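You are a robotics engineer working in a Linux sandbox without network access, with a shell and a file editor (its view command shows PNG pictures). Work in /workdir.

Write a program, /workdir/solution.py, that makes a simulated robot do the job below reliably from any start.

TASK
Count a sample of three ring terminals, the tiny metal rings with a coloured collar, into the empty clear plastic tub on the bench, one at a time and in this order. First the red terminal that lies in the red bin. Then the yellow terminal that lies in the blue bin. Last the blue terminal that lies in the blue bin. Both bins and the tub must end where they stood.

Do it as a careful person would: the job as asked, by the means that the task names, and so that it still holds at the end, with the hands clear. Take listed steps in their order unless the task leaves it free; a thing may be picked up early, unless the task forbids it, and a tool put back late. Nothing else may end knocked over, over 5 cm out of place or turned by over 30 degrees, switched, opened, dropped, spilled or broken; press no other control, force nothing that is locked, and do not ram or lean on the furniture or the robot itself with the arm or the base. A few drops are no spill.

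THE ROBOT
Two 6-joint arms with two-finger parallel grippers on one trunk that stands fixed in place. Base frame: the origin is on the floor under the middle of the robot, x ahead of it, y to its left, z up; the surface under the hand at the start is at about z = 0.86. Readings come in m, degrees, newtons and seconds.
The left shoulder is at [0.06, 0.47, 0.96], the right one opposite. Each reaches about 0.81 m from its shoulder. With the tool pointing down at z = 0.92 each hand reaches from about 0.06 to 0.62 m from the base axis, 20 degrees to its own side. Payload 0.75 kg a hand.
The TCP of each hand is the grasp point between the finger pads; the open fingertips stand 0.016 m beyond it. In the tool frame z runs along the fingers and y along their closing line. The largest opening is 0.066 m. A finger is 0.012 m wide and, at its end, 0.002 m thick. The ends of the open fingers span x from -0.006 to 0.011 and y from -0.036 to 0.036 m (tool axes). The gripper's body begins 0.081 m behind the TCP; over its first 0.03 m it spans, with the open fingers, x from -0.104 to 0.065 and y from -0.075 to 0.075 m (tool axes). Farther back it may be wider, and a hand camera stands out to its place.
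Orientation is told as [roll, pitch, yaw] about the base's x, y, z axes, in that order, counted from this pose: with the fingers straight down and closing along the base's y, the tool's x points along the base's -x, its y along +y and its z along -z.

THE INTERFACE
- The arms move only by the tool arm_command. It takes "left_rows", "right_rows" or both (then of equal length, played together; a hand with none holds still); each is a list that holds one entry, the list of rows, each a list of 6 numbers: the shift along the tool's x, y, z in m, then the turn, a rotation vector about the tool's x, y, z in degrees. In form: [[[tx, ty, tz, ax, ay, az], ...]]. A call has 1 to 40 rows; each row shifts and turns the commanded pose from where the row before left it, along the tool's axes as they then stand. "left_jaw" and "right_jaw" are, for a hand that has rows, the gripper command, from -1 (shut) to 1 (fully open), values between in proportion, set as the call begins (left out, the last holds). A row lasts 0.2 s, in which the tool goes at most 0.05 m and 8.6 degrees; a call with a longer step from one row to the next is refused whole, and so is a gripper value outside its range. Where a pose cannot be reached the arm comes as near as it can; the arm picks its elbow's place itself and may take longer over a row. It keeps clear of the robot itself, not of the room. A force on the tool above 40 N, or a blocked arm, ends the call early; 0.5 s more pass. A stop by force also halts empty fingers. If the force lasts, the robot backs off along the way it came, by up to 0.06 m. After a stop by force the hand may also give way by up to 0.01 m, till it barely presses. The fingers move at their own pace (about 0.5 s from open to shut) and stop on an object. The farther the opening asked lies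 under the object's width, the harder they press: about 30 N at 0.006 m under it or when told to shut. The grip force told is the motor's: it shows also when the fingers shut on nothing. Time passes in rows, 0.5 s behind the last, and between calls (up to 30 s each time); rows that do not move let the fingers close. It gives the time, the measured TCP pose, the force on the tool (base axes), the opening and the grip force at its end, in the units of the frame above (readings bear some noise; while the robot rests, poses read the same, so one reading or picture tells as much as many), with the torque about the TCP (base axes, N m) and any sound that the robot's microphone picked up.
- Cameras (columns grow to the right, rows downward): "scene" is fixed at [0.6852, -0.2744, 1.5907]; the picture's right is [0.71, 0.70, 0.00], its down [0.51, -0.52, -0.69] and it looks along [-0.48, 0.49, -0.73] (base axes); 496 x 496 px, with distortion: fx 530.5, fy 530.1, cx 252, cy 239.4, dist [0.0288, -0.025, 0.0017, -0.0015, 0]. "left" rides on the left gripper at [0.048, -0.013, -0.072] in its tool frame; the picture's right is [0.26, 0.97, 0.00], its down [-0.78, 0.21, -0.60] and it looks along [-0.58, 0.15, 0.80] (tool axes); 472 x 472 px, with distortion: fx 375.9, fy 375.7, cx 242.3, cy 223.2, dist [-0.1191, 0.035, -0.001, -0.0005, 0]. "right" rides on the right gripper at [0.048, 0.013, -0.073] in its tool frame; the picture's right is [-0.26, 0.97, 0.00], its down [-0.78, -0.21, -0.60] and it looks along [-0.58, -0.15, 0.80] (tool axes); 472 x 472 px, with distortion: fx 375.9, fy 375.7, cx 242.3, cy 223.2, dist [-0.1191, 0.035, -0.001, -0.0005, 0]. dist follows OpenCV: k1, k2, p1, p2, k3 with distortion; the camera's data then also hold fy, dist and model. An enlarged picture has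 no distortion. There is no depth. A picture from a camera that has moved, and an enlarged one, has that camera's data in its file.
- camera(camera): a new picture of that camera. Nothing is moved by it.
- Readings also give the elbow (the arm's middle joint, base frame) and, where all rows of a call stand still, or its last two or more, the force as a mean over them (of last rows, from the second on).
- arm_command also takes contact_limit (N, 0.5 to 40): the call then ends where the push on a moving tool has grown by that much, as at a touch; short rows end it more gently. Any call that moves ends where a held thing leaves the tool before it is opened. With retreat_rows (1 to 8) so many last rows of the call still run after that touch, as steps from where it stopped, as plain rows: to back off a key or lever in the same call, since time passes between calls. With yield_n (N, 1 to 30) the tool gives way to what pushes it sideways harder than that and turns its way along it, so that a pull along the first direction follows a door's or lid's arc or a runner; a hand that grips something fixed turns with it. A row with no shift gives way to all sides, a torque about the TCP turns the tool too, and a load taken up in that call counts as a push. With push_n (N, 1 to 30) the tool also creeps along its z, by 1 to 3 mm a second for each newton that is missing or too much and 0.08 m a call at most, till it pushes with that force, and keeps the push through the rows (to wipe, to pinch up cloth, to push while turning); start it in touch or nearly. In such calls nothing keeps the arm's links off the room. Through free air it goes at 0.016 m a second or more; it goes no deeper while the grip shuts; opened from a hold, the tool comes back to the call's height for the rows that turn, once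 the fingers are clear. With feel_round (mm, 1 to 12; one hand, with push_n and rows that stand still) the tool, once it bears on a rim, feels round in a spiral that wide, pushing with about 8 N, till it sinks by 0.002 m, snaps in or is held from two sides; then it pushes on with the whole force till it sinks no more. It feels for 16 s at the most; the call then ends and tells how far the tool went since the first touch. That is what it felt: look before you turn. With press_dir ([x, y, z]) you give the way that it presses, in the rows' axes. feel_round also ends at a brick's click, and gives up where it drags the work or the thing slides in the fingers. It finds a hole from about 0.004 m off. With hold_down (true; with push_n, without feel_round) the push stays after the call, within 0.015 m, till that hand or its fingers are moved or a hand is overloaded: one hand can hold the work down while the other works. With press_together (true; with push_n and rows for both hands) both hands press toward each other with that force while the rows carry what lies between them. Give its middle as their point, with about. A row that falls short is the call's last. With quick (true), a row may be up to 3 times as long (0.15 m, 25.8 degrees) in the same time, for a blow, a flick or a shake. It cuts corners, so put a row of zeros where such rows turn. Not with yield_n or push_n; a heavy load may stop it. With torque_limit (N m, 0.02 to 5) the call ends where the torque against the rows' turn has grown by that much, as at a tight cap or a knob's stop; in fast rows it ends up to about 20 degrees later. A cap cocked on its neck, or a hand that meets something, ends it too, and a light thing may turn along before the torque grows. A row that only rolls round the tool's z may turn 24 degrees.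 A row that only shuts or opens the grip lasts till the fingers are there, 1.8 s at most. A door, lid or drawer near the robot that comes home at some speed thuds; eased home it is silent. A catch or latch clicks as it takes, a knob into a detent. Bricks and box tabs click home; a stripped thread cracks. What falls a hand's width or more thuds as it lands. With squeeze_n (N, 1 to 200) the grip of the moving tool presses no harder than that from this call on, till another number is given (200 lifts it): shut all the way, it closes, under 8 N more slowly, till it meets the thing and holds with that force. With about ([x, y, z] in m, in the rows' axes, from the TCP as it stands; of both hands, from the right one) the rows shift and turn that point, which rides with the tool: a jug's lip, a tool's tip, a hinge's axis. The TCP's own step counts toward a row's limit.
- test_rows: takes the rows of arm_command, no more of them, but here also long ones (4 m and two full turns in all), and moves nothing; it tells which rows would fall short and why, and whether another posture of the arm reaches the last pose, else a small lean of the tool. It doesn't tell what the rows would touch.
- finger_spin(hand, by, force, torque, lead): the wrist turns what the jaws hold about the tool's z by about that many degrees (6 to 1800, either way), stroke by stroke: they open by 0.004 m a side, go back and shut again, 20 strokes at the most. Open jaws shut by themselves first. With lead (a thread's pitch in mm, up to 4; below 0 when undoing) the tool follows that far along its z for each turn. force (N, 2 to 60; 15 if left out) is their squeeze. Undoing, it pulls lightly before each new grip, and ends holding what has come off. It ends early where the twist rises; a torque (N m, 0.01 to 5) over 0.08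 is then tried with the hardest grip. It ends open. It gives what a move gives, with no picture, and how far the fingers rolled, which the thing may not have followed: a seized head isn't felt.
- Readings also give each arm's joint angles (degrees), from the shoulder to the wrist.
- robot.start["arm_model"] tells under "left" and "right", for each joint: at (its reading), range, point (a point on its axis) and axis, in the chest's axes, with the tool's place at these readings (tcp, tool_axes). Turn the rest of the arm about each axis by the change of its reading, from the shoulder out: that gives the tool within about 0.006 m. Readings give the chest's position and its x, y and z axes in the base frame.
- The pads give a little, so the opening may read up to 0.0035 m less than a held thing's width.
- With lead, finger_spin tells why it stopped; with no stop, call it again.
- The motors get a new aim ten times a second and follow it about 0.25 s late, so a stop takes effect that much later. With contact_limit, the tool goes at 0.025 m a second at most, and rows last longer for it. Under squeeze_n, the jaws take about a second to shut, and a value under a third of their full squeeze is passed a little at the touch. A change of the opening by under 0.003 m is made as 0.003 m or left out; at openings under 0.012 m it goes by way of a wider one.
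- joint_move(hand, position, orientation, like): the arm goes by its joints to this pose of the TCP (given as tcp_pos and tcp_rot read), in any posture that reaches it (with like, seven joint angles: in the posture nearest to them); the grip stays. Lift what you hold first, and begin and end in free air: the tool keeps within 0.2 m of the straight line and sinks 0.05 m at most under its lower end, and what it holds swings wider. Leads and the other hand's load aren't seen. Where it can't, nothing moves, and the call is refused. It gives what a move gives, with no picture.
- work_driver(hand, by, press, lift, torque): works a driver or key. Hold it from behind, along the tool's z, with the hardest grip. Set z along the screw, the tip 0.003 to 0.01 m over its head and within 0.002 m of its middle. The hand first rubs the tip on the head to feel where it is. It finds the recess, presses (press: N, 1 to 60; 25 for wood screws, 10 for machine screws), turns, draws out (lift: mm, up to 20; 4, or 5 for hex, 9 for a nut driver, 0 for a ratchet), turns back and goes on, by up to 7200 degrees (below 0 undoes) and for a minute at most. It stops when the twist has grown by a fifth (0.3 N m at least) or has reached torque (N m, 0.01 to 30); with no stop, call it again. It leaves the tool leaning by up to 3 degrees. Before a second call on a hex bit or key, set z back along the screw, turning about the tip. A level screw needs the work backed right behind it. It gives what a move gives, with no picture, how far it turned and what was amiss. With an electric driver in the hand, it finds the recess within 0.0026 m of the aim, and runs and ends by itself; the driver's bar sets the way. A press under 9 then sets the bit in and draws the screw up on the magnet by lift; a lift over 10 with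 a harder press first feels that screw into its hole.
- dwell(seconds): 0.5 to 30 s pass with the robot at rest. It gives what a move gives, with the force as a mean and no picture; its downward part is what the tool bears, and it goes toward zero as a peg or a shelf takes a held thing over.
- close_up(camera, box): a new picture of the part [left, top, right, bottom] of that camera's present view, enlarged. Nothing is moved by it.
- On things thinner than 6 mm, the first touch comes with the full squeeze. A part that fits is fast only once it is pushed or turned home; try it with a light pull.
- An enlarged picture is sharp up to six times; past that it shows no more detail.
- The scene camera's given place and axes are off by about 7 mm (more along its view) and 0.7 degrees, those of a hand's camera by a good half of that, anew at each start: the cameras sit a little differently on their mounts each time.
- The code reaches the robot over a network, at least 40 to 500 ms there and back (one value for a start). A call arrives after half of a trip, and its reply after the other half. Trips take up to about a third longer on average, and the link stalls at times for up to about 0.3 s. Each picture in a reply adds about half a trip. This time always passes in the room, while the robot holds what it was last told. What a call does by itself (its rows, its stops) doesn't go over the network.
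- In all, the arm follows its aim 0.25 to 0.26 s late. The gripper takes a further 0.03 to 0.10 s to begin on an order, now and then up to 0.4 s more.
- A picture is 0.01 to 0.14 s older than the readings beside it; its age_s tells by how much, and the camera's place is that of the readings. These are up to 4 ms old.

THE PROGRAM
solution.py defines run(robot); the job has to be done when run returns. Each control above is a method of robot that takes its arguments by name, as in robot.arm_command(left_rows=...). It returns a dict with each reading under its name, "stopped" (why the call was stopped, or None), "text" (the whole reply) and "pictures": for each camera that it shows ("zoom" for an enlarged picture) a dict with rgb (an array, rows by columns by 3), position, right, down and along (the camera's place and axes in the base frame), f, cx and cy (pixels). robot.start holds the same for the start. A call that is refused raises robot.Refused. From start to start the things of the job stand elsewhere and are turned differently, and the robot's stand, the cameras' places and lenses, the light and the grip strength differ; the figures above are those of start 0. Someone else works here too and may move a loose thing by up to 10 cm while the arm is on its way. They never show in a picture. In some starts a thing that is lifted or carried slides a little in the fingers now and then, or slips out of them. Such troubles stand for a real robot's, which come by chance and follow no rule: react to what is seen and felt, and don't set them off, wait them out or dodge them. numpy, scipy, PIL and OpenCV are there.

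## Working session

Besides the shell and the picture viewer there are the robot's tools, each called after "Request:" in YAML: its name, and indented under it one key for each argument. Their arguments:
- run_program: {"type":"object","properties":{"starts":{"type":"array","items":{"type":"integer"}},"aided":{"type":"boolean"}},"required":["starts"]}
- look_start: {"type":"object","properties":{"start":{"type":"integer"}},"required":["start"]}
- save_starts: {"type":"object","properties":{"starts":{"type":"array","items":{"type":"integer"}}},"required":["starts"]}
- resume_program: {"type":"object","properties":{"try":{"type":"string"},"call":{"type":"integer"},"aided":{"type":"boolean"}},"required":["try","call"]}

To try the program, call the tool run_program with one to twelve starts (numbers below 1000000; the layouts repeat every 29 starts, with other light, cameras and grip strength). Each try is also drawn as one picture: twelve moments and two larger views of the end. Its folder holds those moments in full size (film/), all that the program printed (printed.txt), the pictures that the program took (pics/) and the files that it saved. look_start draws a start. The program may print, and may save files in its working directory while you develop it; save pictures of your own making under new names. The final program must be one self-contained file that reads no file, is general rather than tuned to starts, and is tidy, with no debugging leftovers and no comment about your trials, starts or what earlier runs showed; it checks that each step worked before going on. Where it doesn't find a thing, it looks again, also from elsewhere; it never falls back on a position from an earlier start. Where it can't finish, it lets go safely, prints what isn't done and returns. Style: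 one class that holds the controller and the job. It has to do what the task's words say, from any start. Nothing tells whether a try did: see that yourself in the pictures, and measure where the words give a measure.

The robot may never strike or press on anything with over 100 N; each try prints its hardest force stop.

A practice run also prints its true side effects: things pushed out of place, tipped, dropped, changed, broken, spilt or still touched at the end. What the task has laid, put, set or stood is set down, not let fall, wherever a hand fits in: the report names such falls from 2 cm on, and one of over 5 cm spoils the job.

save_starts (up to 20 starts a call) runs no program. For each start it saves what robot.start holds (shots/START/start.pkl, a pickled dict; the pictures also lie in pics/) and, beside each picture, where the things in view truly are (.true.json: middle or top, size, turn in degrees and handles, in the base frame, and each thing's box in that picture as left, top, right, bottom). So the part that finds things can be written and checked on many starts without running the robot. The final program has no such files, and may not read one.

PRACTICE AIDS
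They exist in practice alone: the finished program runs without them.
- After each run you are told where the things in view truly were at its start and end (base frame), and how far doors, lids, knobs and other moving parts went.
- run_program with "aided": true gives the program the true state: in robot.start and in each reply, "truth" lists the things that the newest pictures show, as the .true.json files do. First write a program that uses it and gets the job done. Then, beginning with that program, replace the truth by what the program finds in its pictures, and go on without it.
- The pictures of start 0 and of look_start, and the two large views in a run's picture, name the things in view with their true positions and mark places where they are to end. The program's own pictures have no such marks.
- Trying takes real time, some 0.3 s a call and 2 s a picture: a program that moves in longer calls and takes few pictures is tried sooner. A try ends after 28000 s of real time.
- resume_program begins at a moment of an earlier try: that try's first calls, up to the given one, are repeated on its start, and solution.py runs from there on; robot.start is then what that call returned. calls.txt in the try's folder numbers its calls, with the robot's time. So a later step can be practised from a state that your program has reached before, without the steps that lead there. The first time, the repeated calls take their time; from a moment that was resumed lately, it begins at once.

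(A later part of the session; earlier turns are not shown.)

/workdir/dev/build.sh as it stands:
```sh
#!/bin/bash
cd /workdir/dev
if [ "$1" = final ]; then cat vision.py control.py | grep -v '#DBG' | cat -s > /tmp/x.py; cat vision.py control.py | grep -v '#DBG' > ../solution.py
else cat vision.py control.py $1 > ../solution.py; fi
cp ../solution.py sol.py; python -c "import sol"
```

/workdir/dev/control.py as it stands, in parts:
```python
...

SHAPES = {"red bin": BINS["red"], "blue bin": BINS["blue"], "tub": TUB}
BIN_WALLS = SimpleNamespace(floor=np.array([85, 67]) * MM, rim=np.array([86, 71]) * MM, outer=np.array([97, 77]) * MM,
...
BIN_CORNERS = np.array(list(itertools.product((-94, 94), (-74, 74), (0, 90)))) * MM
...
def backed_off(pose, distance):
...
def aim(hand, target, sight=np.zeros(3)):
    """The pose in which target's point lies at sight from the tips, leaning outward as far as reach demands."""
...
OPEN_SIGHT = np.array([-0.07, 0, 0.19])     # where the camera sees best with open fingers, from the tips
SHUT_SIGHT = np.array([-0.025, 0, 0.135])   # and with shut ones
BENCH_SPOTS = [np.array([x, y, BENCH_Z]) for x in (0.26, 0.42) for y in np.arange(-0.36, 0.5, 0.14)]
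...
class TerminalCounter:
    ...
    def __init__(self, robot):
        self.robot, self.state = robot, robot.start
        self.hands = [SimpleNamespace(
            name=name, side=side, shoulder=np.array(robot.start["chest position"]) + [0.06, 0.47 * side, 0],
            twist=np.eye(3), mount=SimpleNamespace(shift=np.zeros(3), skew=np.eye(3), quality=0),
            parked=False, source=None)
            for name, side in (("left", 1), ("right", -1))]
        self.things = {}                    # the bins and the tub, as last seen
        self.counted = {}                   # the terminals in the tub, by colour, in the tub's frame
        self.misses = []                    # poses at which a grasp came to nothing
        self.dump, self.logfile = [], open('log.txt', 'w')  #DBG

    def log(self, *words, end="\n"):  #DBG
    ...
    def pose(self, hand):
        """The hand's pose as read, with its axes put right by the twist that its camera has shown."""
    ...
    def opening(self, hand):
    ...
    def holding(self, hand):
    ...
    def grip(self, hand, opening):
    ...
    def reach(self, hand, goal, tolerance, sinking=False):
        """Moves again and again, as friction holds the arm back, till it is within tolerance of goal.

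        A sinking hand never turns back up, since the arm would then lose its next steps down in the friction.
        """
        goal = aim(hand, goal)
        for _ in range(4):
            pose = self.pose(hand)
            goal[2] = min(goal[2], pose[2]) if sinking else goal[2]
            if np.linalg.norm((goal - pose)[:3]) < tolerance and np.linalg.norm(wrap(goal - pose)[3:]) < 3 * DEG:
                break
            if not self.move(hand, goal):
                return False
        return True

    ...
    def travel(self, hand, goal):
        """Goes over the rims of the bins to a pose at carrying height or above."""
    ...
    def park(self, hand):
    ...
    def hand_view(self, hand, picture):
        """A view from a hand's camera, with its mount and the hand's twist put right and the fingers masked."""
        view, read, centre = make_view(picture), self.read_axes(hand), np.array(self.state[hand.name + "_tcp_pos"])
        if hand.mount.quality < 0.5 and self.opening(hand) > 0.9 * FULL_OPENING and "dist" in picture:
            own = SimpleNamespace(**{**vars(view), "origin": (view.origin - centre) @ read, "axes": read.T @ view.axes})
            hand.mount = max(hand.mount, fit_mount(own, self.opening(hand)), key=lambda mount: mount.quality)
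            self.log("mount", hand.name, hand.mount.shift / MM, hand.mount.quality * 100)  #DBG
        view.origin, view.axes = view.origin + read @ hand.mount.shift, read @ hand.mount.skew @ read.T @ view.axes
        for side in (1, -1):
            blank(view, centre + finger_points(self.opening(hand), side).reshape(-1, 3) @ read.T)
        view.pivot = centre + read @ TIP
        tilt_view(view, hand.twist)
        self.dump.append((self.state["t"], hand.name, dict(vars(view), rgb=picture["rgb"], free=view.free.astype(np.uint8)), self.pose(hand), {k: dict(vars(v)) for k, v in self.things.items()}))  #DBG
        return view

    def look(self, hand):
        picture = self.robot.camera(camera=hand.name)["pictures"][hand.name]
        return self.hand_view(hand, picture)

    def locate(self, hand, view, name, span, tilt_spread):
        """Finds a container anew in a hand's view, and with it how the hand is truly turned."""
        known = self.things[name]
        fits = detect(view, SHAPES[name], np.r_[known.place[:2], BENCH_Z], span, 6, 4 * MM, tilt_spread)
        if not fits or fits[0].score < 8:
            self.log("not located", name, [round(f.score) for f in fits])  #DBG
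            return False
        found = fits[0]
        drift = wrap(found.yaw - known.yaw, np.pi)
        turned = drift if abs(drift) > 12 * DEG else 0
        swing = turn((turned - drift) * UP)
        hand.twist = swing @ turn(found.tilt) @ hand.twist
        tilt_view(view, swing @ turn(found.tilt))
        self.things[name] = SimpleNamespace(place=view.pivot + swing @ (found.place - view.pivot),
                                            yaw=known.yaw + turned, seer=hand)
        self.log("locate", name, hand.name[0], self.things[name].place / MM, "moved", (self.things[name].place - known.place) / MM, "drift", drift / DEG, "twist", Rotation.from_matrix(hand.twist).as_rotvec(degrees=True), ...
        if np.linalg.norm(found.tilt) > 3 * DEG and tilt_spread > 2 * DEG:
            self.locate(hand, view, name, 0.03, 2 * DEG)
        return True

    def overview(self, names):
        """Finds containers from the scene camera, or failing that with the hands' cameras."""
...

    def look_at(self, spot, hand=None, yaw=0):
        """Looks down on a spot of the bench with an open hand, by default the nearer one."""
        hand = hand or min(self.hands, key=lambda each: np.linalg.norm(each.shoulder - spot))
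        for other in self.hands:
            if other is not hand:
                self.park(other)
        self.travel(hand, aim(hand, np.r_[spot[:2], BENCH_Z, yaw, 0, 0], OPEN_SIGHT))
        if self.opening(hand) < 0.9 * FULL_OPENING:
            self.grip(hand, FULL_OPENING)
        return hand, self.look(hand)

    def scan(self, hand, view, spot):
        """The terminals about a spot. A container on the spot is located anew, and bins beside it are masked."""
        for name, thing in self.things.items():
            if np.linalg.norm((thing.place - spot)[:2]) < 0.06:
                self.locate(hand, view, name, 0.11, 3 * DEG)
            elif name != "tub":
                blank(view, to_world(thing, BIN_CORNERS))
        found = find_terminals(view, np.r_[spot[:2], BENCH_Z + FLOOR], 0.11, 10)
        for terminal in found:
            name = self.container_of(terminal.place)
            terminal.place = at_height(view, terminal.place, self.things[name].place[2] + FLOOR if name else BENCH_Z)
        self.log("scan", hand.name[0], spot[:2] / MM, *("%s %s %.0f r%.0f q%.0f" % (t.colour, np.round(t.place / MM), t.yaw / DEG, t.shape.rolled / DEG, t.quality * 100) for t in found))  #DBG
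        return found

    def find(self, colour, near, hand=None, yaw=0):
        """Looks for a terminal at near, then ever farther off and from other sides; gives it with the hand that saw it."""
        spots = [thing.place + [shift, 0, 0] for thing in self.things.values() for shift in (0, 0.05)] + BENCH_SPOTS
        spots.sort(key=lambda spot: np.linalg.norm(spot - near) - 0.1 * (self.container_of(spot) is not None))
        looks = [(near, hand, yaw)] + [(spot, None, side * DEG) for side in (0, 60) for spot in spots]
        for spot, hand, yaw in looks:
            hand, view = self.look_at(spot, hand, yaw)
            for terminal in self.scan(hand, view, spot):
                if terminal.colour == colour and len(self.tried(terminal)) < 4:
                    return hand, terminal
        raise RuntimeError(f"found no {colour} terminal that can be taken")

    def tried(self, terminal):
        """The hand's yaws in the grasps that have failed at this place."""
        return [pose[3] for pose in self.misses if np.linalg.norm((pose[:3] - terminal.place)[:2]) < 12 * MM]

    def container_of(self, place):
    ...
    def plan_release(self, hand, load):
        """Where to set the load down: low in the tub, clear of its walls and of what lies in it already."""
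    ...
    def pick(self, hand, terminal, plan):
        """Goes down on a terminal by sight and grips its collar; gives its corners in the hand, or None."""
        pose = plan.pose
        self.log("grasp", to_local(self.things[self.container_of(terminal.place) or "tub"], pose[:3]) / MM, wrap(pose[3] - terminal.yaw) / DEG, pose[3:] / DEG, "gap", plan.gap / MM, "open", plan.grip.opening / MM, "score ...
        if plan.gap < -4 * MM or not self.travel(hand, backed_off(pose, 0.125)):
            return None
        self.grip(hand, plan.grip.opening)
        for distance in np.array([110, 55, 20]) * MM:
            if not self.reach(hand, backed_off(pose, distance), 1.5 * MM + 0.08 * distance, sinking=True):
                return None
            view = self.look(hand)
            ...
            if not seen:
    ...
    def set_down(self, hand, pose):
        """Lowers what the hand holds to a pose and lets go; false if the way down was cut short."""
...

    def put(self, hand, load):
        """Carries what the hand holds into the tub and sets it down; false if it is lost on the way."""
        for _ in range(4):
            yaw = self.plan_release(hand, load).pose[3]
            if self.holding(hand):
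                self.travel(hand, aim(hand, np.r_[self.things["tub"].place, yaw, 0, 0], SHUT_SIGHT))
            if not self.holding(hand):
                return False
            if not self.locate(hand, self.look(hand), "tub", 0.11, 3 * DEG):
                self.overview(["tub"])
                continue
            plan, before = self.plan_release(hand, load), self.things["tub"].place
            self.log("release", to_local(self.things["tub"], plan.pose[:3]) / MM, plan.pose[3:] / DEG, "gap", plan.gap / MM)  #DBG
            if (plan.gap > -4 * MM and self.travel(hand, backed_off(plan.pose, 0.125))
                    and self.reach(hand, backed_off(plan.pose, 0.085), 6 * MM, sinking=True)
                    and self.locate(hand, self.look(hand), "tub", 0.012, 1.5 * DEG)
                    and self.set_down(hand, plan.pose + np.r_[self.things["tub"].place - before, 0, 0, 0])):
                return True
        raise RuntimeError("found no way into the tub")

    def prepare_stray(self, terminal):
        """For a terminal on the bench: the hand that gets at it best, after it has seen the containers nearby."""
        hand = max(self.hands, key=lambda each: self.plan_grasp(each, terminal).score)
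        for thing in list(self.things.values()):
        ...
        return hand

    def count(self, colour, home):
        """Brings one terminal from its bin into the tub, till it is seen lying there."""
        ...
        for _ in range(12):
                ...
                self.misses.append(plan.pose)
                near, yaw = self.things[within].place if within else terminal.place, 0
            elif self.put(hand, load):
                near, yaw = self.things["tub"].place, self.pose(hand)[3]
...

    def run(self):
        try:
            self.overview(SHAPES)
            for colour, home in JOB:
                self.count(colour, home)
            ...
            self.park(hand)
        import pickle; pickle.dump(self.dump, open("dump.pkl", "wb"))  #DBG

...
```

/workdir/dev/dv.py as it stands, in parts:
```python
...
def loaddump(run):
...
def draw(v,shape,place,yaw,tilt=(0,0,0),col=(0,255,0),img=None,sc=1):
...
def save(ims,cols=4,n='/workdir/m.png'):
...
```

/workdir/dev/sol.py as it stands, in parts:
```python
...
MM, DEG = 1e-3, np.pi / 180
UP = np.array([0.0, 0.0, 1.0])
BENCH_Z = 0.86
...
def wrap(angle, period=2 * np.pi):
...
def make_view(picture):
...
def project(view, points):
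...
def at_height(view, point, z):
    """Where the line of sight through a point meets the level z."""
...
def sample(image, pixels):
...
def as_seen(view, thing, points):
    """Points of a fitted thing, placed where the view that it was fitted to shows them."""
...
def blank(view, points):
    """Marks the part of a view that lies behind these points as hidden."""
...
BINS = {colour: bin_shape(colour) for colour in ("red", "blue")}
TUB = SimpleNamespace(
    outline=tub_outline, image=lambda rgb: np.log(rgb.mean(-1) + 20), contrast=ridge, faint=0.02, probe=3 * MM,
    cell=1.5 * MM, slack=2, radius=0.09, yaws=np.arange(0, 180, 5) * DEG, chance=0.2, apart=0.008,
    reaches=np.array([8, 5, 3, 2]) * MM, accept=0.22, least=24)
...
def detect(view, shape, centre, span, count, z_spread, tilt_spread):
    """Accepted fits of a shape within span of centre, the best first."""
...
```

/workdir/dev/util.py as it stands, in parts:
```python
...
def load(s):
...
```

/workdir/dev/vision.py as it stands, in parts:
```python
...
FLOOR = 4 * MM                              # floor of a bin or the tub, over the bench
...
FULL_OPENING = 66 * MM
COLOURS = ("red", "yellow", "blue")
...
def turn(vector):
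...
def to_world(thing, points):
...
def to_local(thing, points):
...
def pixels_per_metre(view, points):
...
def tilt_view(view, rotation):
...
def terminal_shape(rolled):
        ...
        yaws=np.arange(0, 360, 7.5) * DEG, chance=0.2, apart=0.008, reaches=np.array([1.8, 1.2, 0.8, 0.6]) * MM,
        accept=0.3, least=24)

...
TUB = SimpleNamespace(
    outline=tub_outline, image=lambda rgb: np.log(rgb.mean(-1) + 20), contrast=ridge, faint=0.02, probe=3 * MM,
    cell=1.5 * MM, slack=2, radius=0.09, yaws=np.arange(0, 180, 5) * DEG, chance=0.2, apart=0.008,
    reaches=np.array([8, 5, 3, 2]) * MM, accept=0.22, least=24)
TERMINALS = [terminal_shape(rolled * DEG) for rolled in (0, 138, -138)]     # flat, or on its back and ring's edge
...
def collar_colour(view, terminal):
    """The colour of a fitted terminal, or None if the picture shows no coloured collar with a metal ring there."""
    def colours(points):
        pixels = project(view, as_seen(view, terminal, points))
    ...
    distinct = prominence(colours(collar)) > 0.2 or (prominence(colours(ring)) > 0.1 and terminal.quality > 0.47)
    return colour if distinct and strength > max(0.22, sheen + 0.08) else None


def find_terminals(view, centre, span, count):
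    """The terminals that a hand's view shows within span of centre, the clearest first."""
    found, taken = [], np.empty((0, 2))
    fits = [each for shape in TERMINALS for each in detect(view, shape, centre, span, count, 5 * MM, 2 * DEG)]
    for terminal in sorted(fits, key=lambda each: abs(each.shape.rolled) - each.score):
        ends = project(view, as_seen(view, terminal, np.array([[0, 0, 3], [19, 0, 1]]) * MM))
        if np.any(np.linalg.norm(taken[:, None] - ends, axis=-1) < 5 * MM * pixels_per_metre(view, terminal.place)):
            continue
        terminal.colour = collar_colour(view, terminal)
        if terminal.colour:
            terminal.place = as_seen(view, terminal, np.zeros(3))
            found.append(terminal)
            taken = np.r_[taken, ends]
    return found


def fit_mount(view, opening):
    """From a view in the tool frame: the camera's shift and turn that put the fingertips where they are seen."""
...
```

```bash
cd /workdir/dev; cat > t_scene.py <<'E'
import sol,sys,json,glob
from sol import *
from util import load
np.set_printoptions(precision=0,suppress=True,linewidth=200)
def scenes():
    for s in [*range(20),*range(29,49),*range(58,78)]:
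        d,tr=load(s); T=sum(tr.values(),[]); t=[t for t in T if 'tub' in t['name']]
        if t: yield s,d['pictures']['scene'],t[0],T
    p=json.load(open('/workdir/runs/015_start2/pics/004_scene.json')); p['rgb']=cv2.imread('/workdir/runs/015_start2/pics/004_scene.png')[...,::-1]
    d,tr=load(2); T=sum(tr.values(),[]); yield 'r15',p,[t for t in T if 'tub' in t['name']][0],T
def test(shape,label):
    out=[]
    for s,p,t,T in scenes():
        v=make_view(p); F=detect(v,shape,[0.36,0.05,BENCH_Z],[0.24,0.48],6,0.012,0.7*DEG)
        ok=[np.linalg.norm(at_height(v,as_seen(v,f,np.zeros(3)),BENCH_Z)[:2]-t['centre'][:2])<0.035 and abs(wrap(f.yaw-t['yaw']*DEG,np.pi))<6*DEG for f in F]
        g=max([f.score for f,o in zip(F,ok) if o],default=-20); b=max([f.score for f,o in zip(F,ok) if not o],default=-20)
        out.append((g-b,s,g,b))
    out.sort(key=lambda o:o[0]); print(label,' '.join('%s:%.0f/%.0f'%o[1:] for o in out[:12]),'| median',np.median([o[0] for o in out]).round(1),'n',len(out),flush=True)
if __name__=='__main__':
    V=lambda **k:SimpleNamespace(**{**vars(TUB),'accept':0,**k})
    opts={'base':V(),'faint.012':V(faint=0.012),'probe2':V(probe=2*MM),'soft':V(contrast=lambda b,m,a:m-0.75*np.maximum(b,a)-0.25*np.minimum(b,a)),
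      'abs':V(contrast=lambda b,m,a:np.maximum(m-np.maximum(b,a),0.2*np.abs(a-b)))}
    for k in sys.argv[1:]: test(opts[k],k)
E
(OMP_NUM_THREADS=1 python t_scene.py base faint.012 probe2 & OMP_NUM_THREADS=1 python t_scene.py soft abs; wait)
```

```text
base 42:-20/4 65:-20/3 r15:-20/1 9:6/6 19:6/5 16:8/6 38:4/3 8:12/10 67:6/3 73:11/8 75:4/0 63:4/-0 | median 10.0 n 61
soft 42:-20/8 65:-20/7 r15:-20/4 38:9/9 47:-20/-20 73:15/14 67:11/8 9:12/9 6:12/10 74:12/9 16:14/10 63:10/4 | median 10.4 n 61
faint.012 r15:-20/2 42:9/9 38:10/7 9:13/10 19:12/8 16:14/9 63:8/2 8:19/13 65:12/6 73:17/11 0:11/5 68:12/5 | median 14.6 n 61
abs 73:-20/20 61:-20/19 32:-20/17 6:-20/17 8:-20/16 17:-20/16 34:-20/15 70:-20/15 38:-20/15 42:-20/15 65:-20/14 15:-20/12 | median 2.6 n 61
probe2 5:-20/3 39:-20/2 68:-20/2 65:-20/1 4:-20/1 67:-20/1 r15:-20/-0 0:-20/-1 63:-20/-3 19:0/3 3:-20/-20 47:-20/-20 | median 6.3 n 61
```

```bash
cd /workdir/dev; cat > t_sc2.py <<'E'
from t_scene import *
from dv import draw,save
ims=[]
sh=SimpleNamespace(**{**vars(TUB),'accept':0,'faint':0.012})
for s,p,t,T in scenes():
    if s not in('r15',42,65,38,9,19): continue
    v=make_view(p); v.raw=np.ascontiguousarray(p['rgb']); F=detect(v,sh,[*t['centre'][:2],BENCH_Z],0.03,3,0.012,0.7*DEG)
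    print(s,t['centre'],t['yaw'],[(f.place/MM,round(f.yaw/DEG),round(f.score)) for f in F])
    f=F[0] if F else SimpleNamespace(place=np.r_[t['centre'][:2],BENCH_Z],yaw=t['yaw']*DEG,tilt=np.zeros(3))
    c=project(v,f.place+0.03*UP)*4
    ims+=[cv2.getRectSubPix(i,(480,440),(float(c[0]),float(c[1]))) for i in(cv2.resize(v.raw,None,fx=4,fy=4,interpolation=cv2.INTER_CUBIC),draw(v,sh,f.place,f.yaw,f.tilt,sc=4))]
save(ims,4)
E
python t_sc2.py
```

```text
9 [0.281, 0.014, 0.89] 97.0 [(array([269. ,  27.4, 859.1]), 97, 14), (array([268.9,  27.7, 859.2]), 97, 13), (array([264. ,  15. , 857.9]), 86, -7)]
19 [0.333, 0.036, 0.89] -128.0 [(array([333.5,  56.8, 872. ]), 51, 13), (array([332.1,  54.8, 866.9]), 53, 12), (array([360.7,  28.6, 862.5]), 37, -5)]
38 [0.281, 0.014, 0.89] 97.0 [(array([282.4,  26. , 868.2]), 98, 10), (array([293.9,  27. , 861.9]), 103, 4), (array([282.9,  -8.8, 870.5]), 92, 3)]
42 [0.306, 0.085, 0.89] -52.0 [(array([285.1, 103.9, 869.8]), 128, 9), (array([289.8,  92.7, 865.7]), 128, 8), (array([296.8,  94. , 861.5]), 120, -4)]
65 [0.322, -0.008, 0.89] -12.0 [(array([328.3,  16.3, 854.9]), 169, 12), (array([300. , -20.2, 857.2]), 83, 2), (array([348.5, -15.6, 864.5]), -2, -1)]
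r15 [0.331, 0.0, 0.89] -90.0 [(array([326.3,  11.4, 864.8]), 90, 2)]
```

View /workdir/m.png

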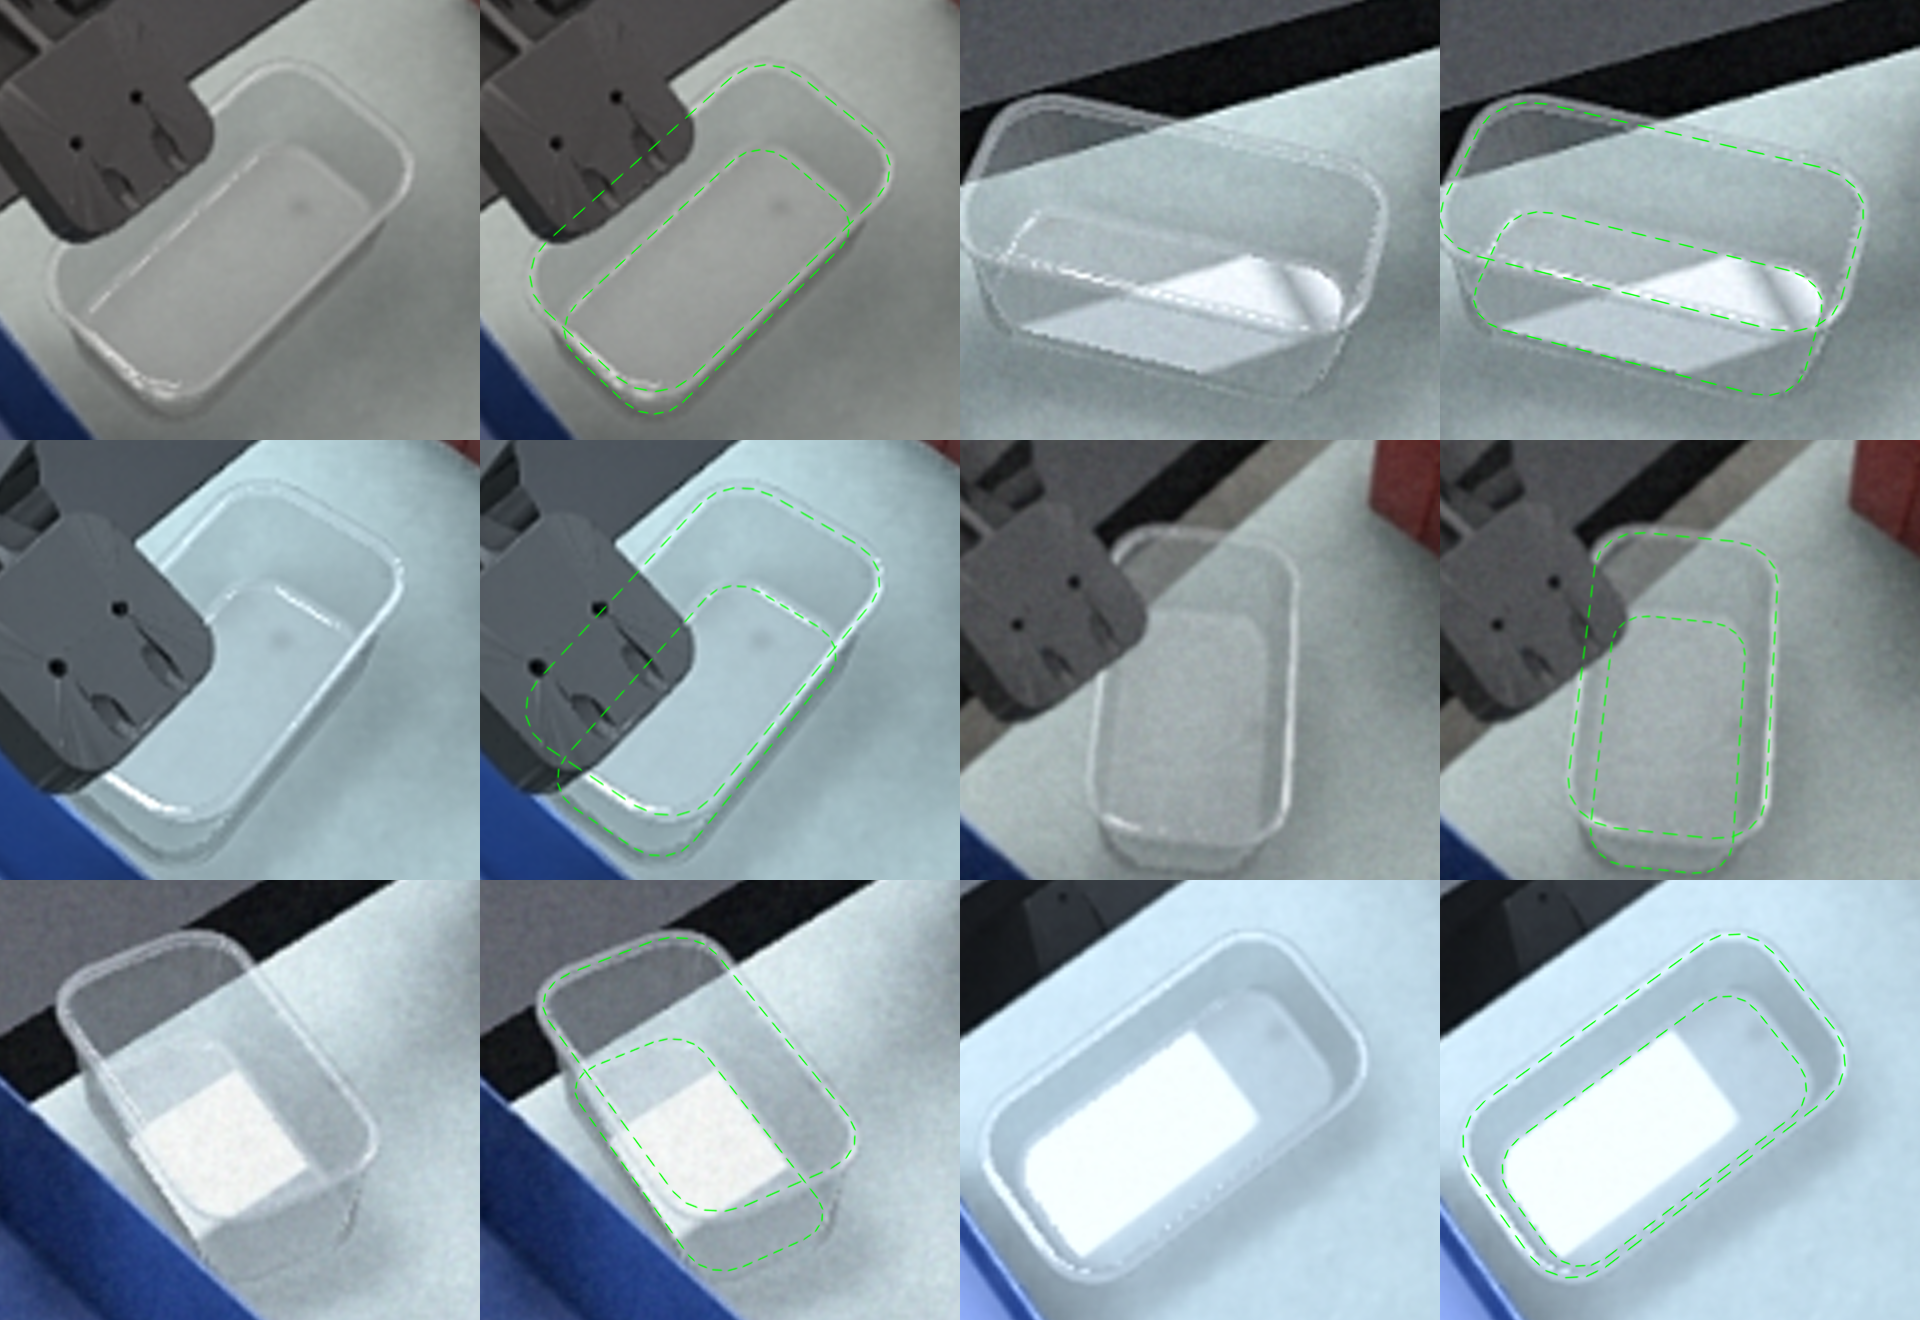

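```bash
cd /workdir/dev; cat > t_sc3.py <<'E'
from t_scene import *
from dv import loaddump
S=list(scenes())
H=[(r,d) for r in('010_start0','010_start1','011_start0','014_start1') for d in loaddump(r) if np.linalg.norm((d.things['tub'].place-d.pose[:3])[:2])<0.1 and d.pose[2]>0.97 and d.things['tub'].__dict__.get('seer',1) is not None][::2]
def test(shape,label):
    out=[]
    for s,p,t,T in S:
        v=make_view(p); B=[np.r_[b['centre'][:2],BENCH_Z] for b in T if ' bin' in b['name']]
        for b in B: blank(v,b+BIN_CORNERS)
        F=detect(v,shape,[B[0][0]-0.04,0.05,BENCH_Z],[0.12,0.4],6,0.012,0.7*DEG)
        ok=[np.linalg.norm(at_height(v,as_seen(v,f,np.zeros(3)),BENCH_Z)[:2]-t['centre'][:2])<0.035 and abs(wrap(f.yaw-t['yaw']*DEG,np.pi))<4*DEG for f in F]
        g=max([f.score for f,o in zip(F,ok) if o],default=-20); b=max([f.score for f,o in zip(F,ok) if not o],default=-20)
        out.append((g-b,s,g,b))
    out.sort(key=lambda o:o[0]); print(label,' '.join('%s:%.0f/%.0f'%o[1:] for o in out[:8]),'| median',np.median([o[0] for o in out]).round(1),flush=True)
    o=[]
    for r,d in H:
        F=detect(d.v,shape,np.r_[d.things['tub'].place[:2],BENCH_Z],0.11,6,0.004,3*DEG)
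        alt=[f.score for f in F if np.linalg.norm(f.place-F[0].place)>0.006 or abs(wrap(f.yaw-F[0].yaw,np.pi))>3*DEG]
        o.append('%.0f/%.0f'%(F[0].score,max(alt,default=0)))
    print('   hand',*o,flush=True)
V=lambda **k:SimpleNamespace(**{**vars(TUB),'accept':0,**k})
def mk(w,cap): return lambda b,m,a:m-np.maximum(b,a)+w*np.abs(a-b)*np.exp(-np.abs(a-b)/cap)
opts={'base':V(),'f12':V(faint=0.012),'m.4/.2':V(contrast=mk(.4,.2)),'m.7/.15':V(contrast=mk(.7,.15)),'m.4/.2f15':V(contrast=mk(.4,.2),faint=0.015),'p4':V(probe=4*MM,faint=0.015)}
for k in sys.argv[1:]: test(opts[k],k)
E
(OMP_NUM_THREADS=1 python t_sc3.py base f12 p4 & OMP_NUM_THREADS=1 python t_sc3.py m.4/.2 m.7/.15 m.4/.2f15; wait)
```

```text
base r15:-20/-20 63:4/2 70:7/3 42:4/-1 67:6/1 73:9/3 46:8/3 15:9/3 | median 13.5
m.4/.2 r15:4/2 19:12/6 63:10/3 70:12/4 46:12/4 62:10/2 42:10/1 67:12/3 | median 14.1
   hand 19/5 24/8 20/7 19/5 23/16 16/6 17/9 27/24 20/11 26/19 24/8 32/9 21/12
   hand 21/8 25/9 22/6 22/6 27/8 21/9 19/18 32/28 23/12 30/11 25/11 34/31 25/15
f12 63:7/3 0:11/6 65:12/4 42:9/0 70:14/5 15:14/6 68:16/7 19:12/3 | median 14.4
m.7/.15 38:11/7 r15:9/3 34:18/11 62:12/3 65:13/4 68:15/6 46:16/6 58:16/6 | median 15.9
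   hand 22/9 30/11 25/10 24/7 29/9 24/12 18/15 34/12 25/14 33/28 30/10 39/14 28/16
   hand 22/9 27/10 23/17 22/6 29/10 21/11 20/11 33/29 24/20 32/29 23/9 36/33 27/16
p4 r15:-20/1 63:7/4 73:13/9 0:10/5 38:8/2 19:12/5 15:12/5 65:11/4 | median 13.2
m.4/.2f15 r15:8/2 62:15/7 19:15/7 46:17/8 65:14/4 38:12/2 11:20/10 42:14/3 | median 16.0
   hand 21/9 32/11 23/8 21/8 26/7 20/9 21/7 31/30 24/14 31/8 27/11 39/14 25/13
   hand 23/10 29/11 25/9 24/9 31/11 24/13 22/15 35/32 26/14 34/30 29/13 39/35 29/18
```

```bash
cd /workdir/dev; python t_dbg.py 015_start2 717 '[330,-122,864]' 0.02 3; python - <<'E'
from dv import *
L=loaddump('015_start2'); ims=[]
for d in L:
    if d.h=='right' and d.t>700:
        p=project(d.v,np.array([0.333,-0.121,0.867]))
        if 30<p.min() and p.max()<440 and sample(d.v.free,p[None,None])[0,0]>0.9 and np.linalg.norm(d.pose[:2]-[0.3,-0.16])<0.09:
            im=cv2.resize(cv2.getRectSubPix(d.v.raw,(80,80),(float(p[0]),float(p[1]))),None,fx=4,fy=4,interpolation=cv2.INTER_CUBIC); cv2.putText(im,'%.0f'%d.t,(5,15),0,.5,(255,255,0)); ims.append(im)
old=cv2.imread('/workdir/m.png')[...,::-1]
save(ims[:6]+[old[i*260:(i+1)*260,j*260:(j+1)*260].copy() for i in range(old.shape[0]//260) for j in range(2)],6)
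E
```

```text
0 [ 323.9 -110.3  864.4] -29 s2.6 q0.26 n48 None
0 [ 328.9 -112.1  861.5] -22 s2.3 q0.25 n48 None
0 [349.3 -99.8 861.9] -173 s1.6 q0.24 n48 None
138 [ 326.7 -104.6  862.6] -54 s4.7 q0.30 n48 None
138 [ 320.4 -111.1  864.9] -34 s3.3 q0.27 n48 None
138 [ 328.3 -116.4  862. ] -35 s2.6 q0.26 n48 None
-138 [ 345.6 -117.1  859.2] 147 s5.7 q0.34 n48 None
-138 [ 325.4 -116.3  865.6] -21 s3.4 q0.27 n48 None
-138 [ 335.4 -121.8  862.7] 143 s3.3 q0.27 n48 None
```

View /workdir/m.png

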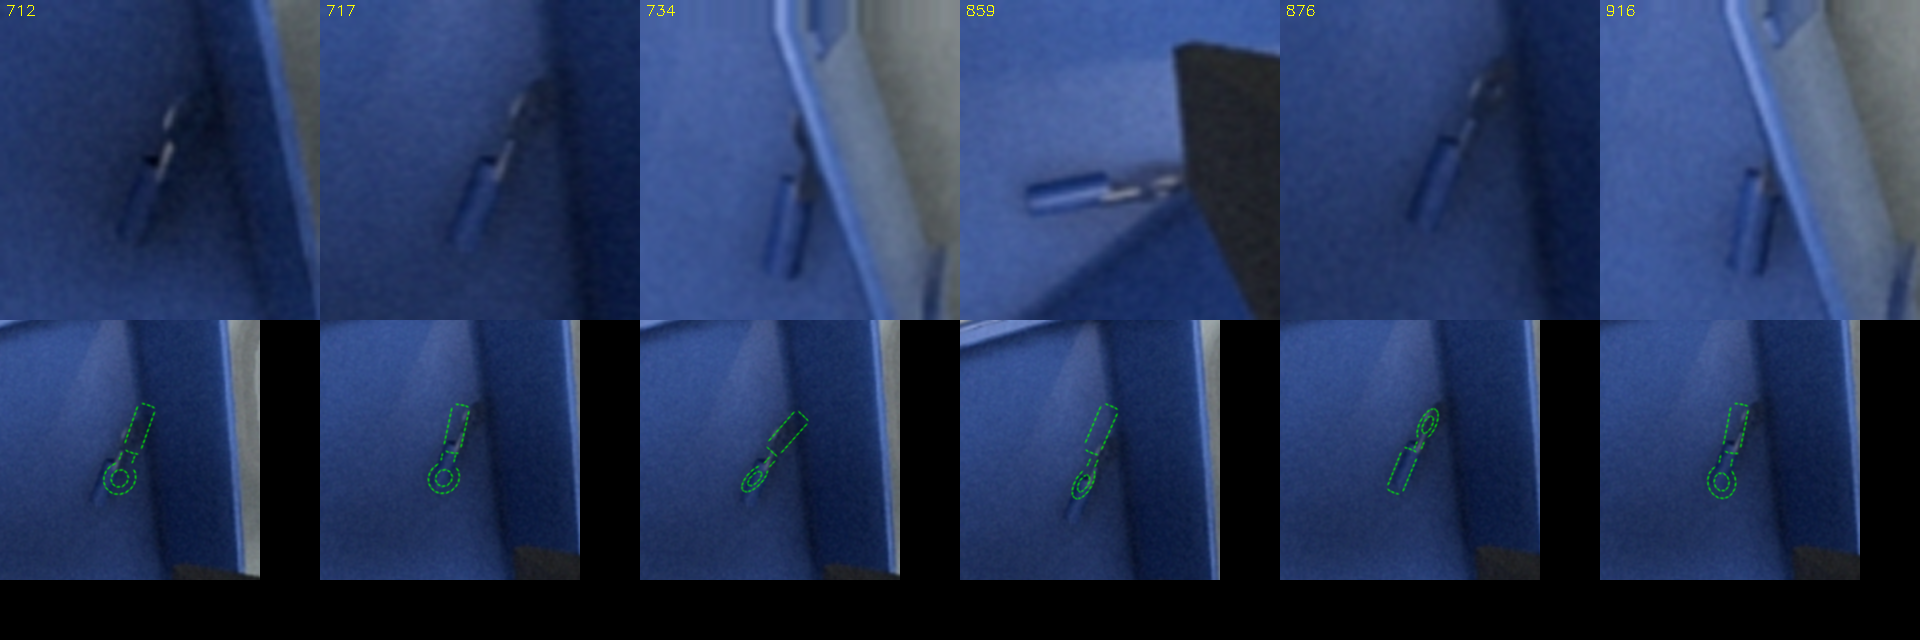

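```bash
cd /workdir/dev; python - <<'E'
s=open('vision.py').read()
def rep(a,b,n=1):
    global s
    assert s.count(a)==n,(a,s.count(a))
    s=s.replace(a,b)
rep("contrast=ridge, faint=0.02,","contrast=ridge, faint=0.012,")
rep("accept=0.22, least=24)","accept=0.2, least=24)")
rep("        accept=0.3, least=24)","        accept=0.28, least=24)")
rep('''    """The colour of a fitted terminal, or None if the picture shows no coloured collar with a metal ring there."""
''','''    """The colour of a fitted terminal's collar or None, and whether it stands out clearly with a metal ring."""
''')
rep('''        return None
    colour = max(COLOURS''','''        return None, False
    colour = max(COLOURS''')
rep('''    return colour if distinct and strength > max(0.22, sheen + 0.08) else None
''','''    return colour if strength > 0.22 else None, distinct and strength > sheen + 0.08
''')
a=s.index("def find_terminals"); b=s.index("def fit_mount")
s=s[:a]+'''def find_terminals(view, centre, span, count):
    """The terminals that a hand's view shows within span of centre, the clearest first."""
    fits = [each for shape in TERMINALS for each in detect(view, shape, centre, span, count, 5 * MM, 2 * DEG)]
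    for each in fits:
        each.colour, each.clear = collar_colour(view, each)
    found, taken = [], np.empty((0, 2))
    for each in sorted(fits, key=lambda each: abs(each.shape.rolled) - each.score - 5 * each.clear):
        parts = project(view, as_seen(view, each, np.array([[0, 0, 3], [10, 0, 2], [19, 0, 1]]) * MM))
        apart = np.linalg.norm(taken[:, None] - parts, axis=-1) / pixels_per_metre(view, each.place)
        if each.colour and np.all(apart > 5.5 * MM):
            each.place = as_seen(view, each, np.zeros(3))
            found.append(each)
            taken = np.r_[taken, parts]
    return found


'''+s[b:]
open('vision.py','w').write(s)

s=open('control.py').read()
a=s.index("    def locate("); b=s.index("    def tried(")
s=s[:a]+'''    def look_at(self, spot, hand=None, yaw=0):
        """Looks down on a spot of the bench with a hand, by default the nearer one; an empty hand opens for it."""
        hand = hand or min(self.hands, key=lambda each: np.linalg.norm(each.shoulder - spot))
        for other in self.hands:
            if other is not hand:
                self.park(other)
        sight = SHUT_SIGHT if self.holding(hand) else OPEN_SIGHT
        self.travel(hand, aim(hand, np.r_[min(spot[0], self.limit - 0.05), spot[1], BENCH_Z, yaw, 0, 0], sight))
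        if not self.holding(hand) and self.opening(hand) < 0.9 * FULL_OPENING:
            self.grip(hand, FULL_OPENING)
        return hand, self.look(hand)

    def locate(self, hand, view, name, span=0.11, tilt_spread=3 * DEG):
        """Finds a container anew in a hand's view, and with it how the hand is truly turned."""
        known = self.things[name]
        fits = detect(view, SHAPES[name], np.r_[known.place[:2], BENCH_Z], span, 6, 4 * MM, tilt_spread)
        if not fits or fits[0].score < 60 * min(span + 0.12, 0.2):
            self.log("not located", name, [round(f.score) for f in fits])  #DBG
            return False
        found = fits[0]
        drift = wrap(found.yaw - known.yaw, np.pi)
        moved = abs(drift) > 10 * DEG or np.linalg.norm(found.place - known.place) > 0.04
        swing = turn((0 if moved else -drift) * UP)
        hand.twist = swing @ turn(found.tilt) @ hand.twist
        tilt_view(view, swing @ turn(found.tilt))
        self.things[name] = SimpleNamespace(place=view.pivot + swing @ (found.place - view.pivot),
                                            yaw=known.yaw + (drift if moved else 0), seer=hand)
        self.log("locate", name, hand.name[0], self.things[name].place / MM, "moved", (self.things[name].place - known.place) / MM, "drift", drift / DEG, "twist", Rotation.from_matrix(hand.twist).as_rotvec(degrees=True), "s", round(found.score), found.seen)  #DBG
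        if np.linalg.norm(found.tilt) > 3 * DEG and tilt_spread > 2 * DEG:
            self.locate(hand, view, name, 0.03, 2 * DEG)
        return True

    def survey(self, name):
        """Finds a container: where the scene camera suggests or anywhere on the bench, till a hand's camera agrees."""
        for hand in self.hands:
            self.park(hand)
        view = make_view(self.robot.camera(camera="scene")["pictures"]["scene"])
        for other, thing in self.things.items():
            if other != name:
                blank(view, to_world(thing, BIN_CORNERS))
        fits = detect(view, SHAPES[name], [self.limit - 0.2, 0.05, BENCH_Z], [0.15, 0.48], 6, 0.012, 0.7 * DEG)
        guesses = [(at_height(view, as_seen(view, each, np.zeros(3)), BENCH_Z), each.yaw) for each in fits[:2]]
        for place, yaw in guesses + [(spot, 0) for spot in BENCH_SPOTS]:
            self.log("scene", name, place / MM, yaw / DEG, [round(f.score) for f in fits])  #DBG
            self.things[name] = SimpleNamespace(place=place, yaw=yaw, seer=None)
            if self.locate(*self.look_at(place), name):
                return
        raise RuntimeError(f"found no {name}")

    def scan(self, hand, view, spot):
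        """The terminals about a spot. A container on the spot is located anew, and bins beside it are masked."""
        for name, thing in self.things.items():
            if np.linalg.norm((thing.place - spot)[:2]) < 0.06:
                self.locate(hand, view, name)
            elif name != "tub":
                blank(view, to_world(thing, BIN_CORNERS))
        found = find_terminals(view, np.r_[spot[:2], BENCH_Z + FLOOR], 0.11, 10)
        for each in found:
            name = self.container_of(each.place)
            each.place = at_height(view, each.place, self.things[name].place[2] + FLOOR if name else BENCH_Z)
        self.log("scan", hand.name[0], spot[:2] / MM, *("%s %s %.0f r%.0f q%.0f%s" % (t.colour, np.round(t.place / MM), t.yaw / DEG, t.shape.rolled / DEG, t.quality * 100, "" if t.clear else "?") for t in found[:3]))  #DBG
        return [each for each in found if each.place[0] < self.limit]

    def find(self, colour, near, hand=None, yaw=0):
        """Looks for a terminal at near, then ever farther off; gives it with the hand that saw it.

        In a bin of its own colour a terminal may be faint, so second looks accept a faint one that is untried.
        """
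        within = self.container_of(near)
        near = self.things[within].place if within else near
        spots = [thing.place + [shift, 0, 0] for thing in self.things.values() for shift in (0, 0.05)] + BENCH_SPOTS
        spots.sort(key=lambda spot: np.linalg.norm(spot - near) - 0.1 * (self.container_of(spot) is not None))
        looks = [(near, hand, yaw, False), (near + [0.03, 0, 0], None, 0, False), (near, None, -60 * DEG, True)]
        looks += [(spot, None, side * DEG, side > 0) for side in (0, 60) for spot in spots]
        for spot, hand, yaw, second in looks:
            hand, view = self.look_at(spot, hand, yaw)
            for each in self.scan(hand, view, spot):
                tries = 4 if each.clear else second and self.container_of(each.place) == colour + " bin"
                if each.colour == colour and len(self.tried(each)) < tries:
                    return hand, each
        raise RuntimeError(f"found no {colour} terminal that can be taken")

'''+s[b:]
rep("60 * min(span + 0.12, 0.2)","10")
rep('''        self.counted = {} ''','''        self.limit = 0.56                   # how far ahead the work area ends; other things stand behind the bins
        self.counted = {} ''')
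a=s.index("    def put("); b=s.index("    def prepare_stray(")
s=s[:a]+'''    def put(self, hand, load):
        """Carries what the hand holds into the tub and sets it down; false if it is lost on the way."""
        for _ in range(4):
            if not self.holding(hand):
                return False
            _, view = self.look_at(self.things["tub"].place, hand, self.plan_release(hand, load).pose[3])
            if not self.holding(hand):
                return False
            if not self.locate(hand, view, "tub"):
                self.survey("tub")
                continue
            plan, before = self.plan_release(hand, load), self.things["tub"].place
            self.log("release", to_local(self.things["tub"], plan.pose[:3]) / MM, plan.pose[3:] / DEG, "gap", plan.gap / MM)  #DBG
            if not (plan.gap > -4 * MM and self.travel(hand, backed_off(plan.pose, 0.125))
                    and self.reach(hand, backed_off(plan.pose, 0.085), 6 * MM, sinking=True)):
                continue
            if not self.locate(hand, self.look(hand), "tub", 0.012, 1.5 * DEG) and not tried_again:
                continue
            if self.set_down(hand, plan.pose + np.r_[self.things["tub"].place - before, 0, 0, 0]):
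                return True
        raise RuntimeError("found no way into the tub")

'''+s[b:]
rep('''        for _ in range(4):
            if not self.holding(hand):
                return False
            _, view''','''        for tried_again in range(4):
            if not self.holding(hand):
                return False
            _, view''')
rep('''                near, yaw = self.things[within].place if within else terminal.place, 0
''','''                near, yaw = terminal.place, 0
''')
rep('''            self.overview(SHAPES)
''','''            for name in SHAPES:
                self.survey(name)
                self.limit = min(self.limit, self.things[name].place[0] + 0.11) if name != "tub" else self.limit
''')
open('control.py','w').write(s)
E
grep -n "limit" control.py
```

```text
119:        self.limit = 0.56                   # how far ahead the work area ends; other things stand behind the bins
251:        self.travel(hand, aim(hand, np.r_[min(spot[0], self.limit - 0.05), spot[1], BENCH_Z, yaw, 0, 0], sight))
284:        fits = detect(view, SHAPES[name], [self.limit - 0.2, 0.05, BENCH_Z], [0.15, 0.48], 6, 0.012, 0.7 * DEG)
305:        return [each for each in found if each.place[0] < self.limit]
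487:                self.limit = min(self.limit, self.things[name].place[0] + 0.11) if name != "tub" else self.limit
```

```bash
cd /workdir/dev; python - <<'E'
s=open('control.py').read()
def rep(a,b,n=1):
    global s
    assert s.count(a)==n,(a,s.count(a))
    s=s.replace(a,b)
a=s.index("    def survey("); b=s.index("    def scan(")
s=s[:a]+'''    def survey(self, names):
        """Finds containers: where the scene camera suggests or anywhere on the bench, till a hand's camera agrees."""
        for hand in self.hands:
            self.park(hand)
        view = make_view(self.robot.camera(camera="scene")["pictures"]["scene"])
        for name in names:
            fits = detect(view, SHAPES[name], [self.limit() - 0.2, 0.05, BENCH_Z], [0.15, 0.48], 6, 0.012, 0.7 * DEG)
            guesses = [(at_height(view, as_seen(view, each, np.zeros(3)), BENCH_Z), each.yaw) for each in fits[:2]]
            for place, yaw in guesses + [(spot, 0) for spot in BENCH_SPOTS]:
                self.log("scene", name, place / MM, yaw / DEG, [round(f.score) for f in fits])  #DBG
                self.things[name] = SimpleNamespace(place=place, yaw=yaw, seer=None)
                if self.locate(*self.look_at(place), name):
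                    break
            else:
                raise RuntimeError(f"found no {name}")
            blank(view, to_world(self.things[name], BIN_CORNERS))

    def limit(self):
        """How far ahead the work area ends: other things stand behind the bins."""
        return max((thing.place[0] for name, thing in self.things.items() if name != "tub"), default=0.45) + 0.11

'''+s[b:]
rep("        self.limit = 0.56                   # how far ahead the work area ends; other things stand behind the bins\n","")
rep("self.limit - 0.05","self.limit() - 0.05")
rep("each.place[0] < self.limit]","each.place[0] < self.limit()]")
rep('''            for name in SHAPES:
                self.survey(name)
                self.limit = min(self.limit, self.things[name].place[0] + 0.11) if name != "tub" else self.limit
''','''            self.survey(SHAPES)
''')
rep('self.survey("tub")','self.survey(["tub"])')
rep("for tried_again in range(4)","for attempt in range(4)")
rep("and not tried_again:","and attempt == 0:")
rep('SHAPES = {"red bin": BINS["red"], "blue bin": BINS["blue"], "tub": TUB}','SHAPES = {"blue bin": BINS["blue"], "red bin": BINS["red"], "tub": TUB}')
# truth in dump
rep("{k: dict(vars(v)) for k, v in self.things.items()}))  #DBG","{k: dict(vars(v)) for k, v in self.things.items()}))  #DBG\n        self.truths.append(getattr(self, 'truth', None))  #DBG")
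rep('''        picture = self.robot.camera(camera=hand.name)["pictures"][hand.name]
        return self.hand_view(hand, picture)
''','''        reply = self.robot.camera(camera=hand.name)
        self.truth = reply.get("truth")  #DBG
        return self.hand_view(hand, reply["pictures"][hand.name])
''')
rep("self.dump, self.logfile = [], open(","self.dump, self.truths, self.logfile = [], [], open(")
rep('''open("dump.pkl", "wb"))  #DBG''','''open("dump.pkl", "wb")); pickle.dump(self.truths, open("truths.pkl", "wb"))  #DBG''')
open('control.py','w').write(s)
E
./build.sh
```

```text
(no output)
```

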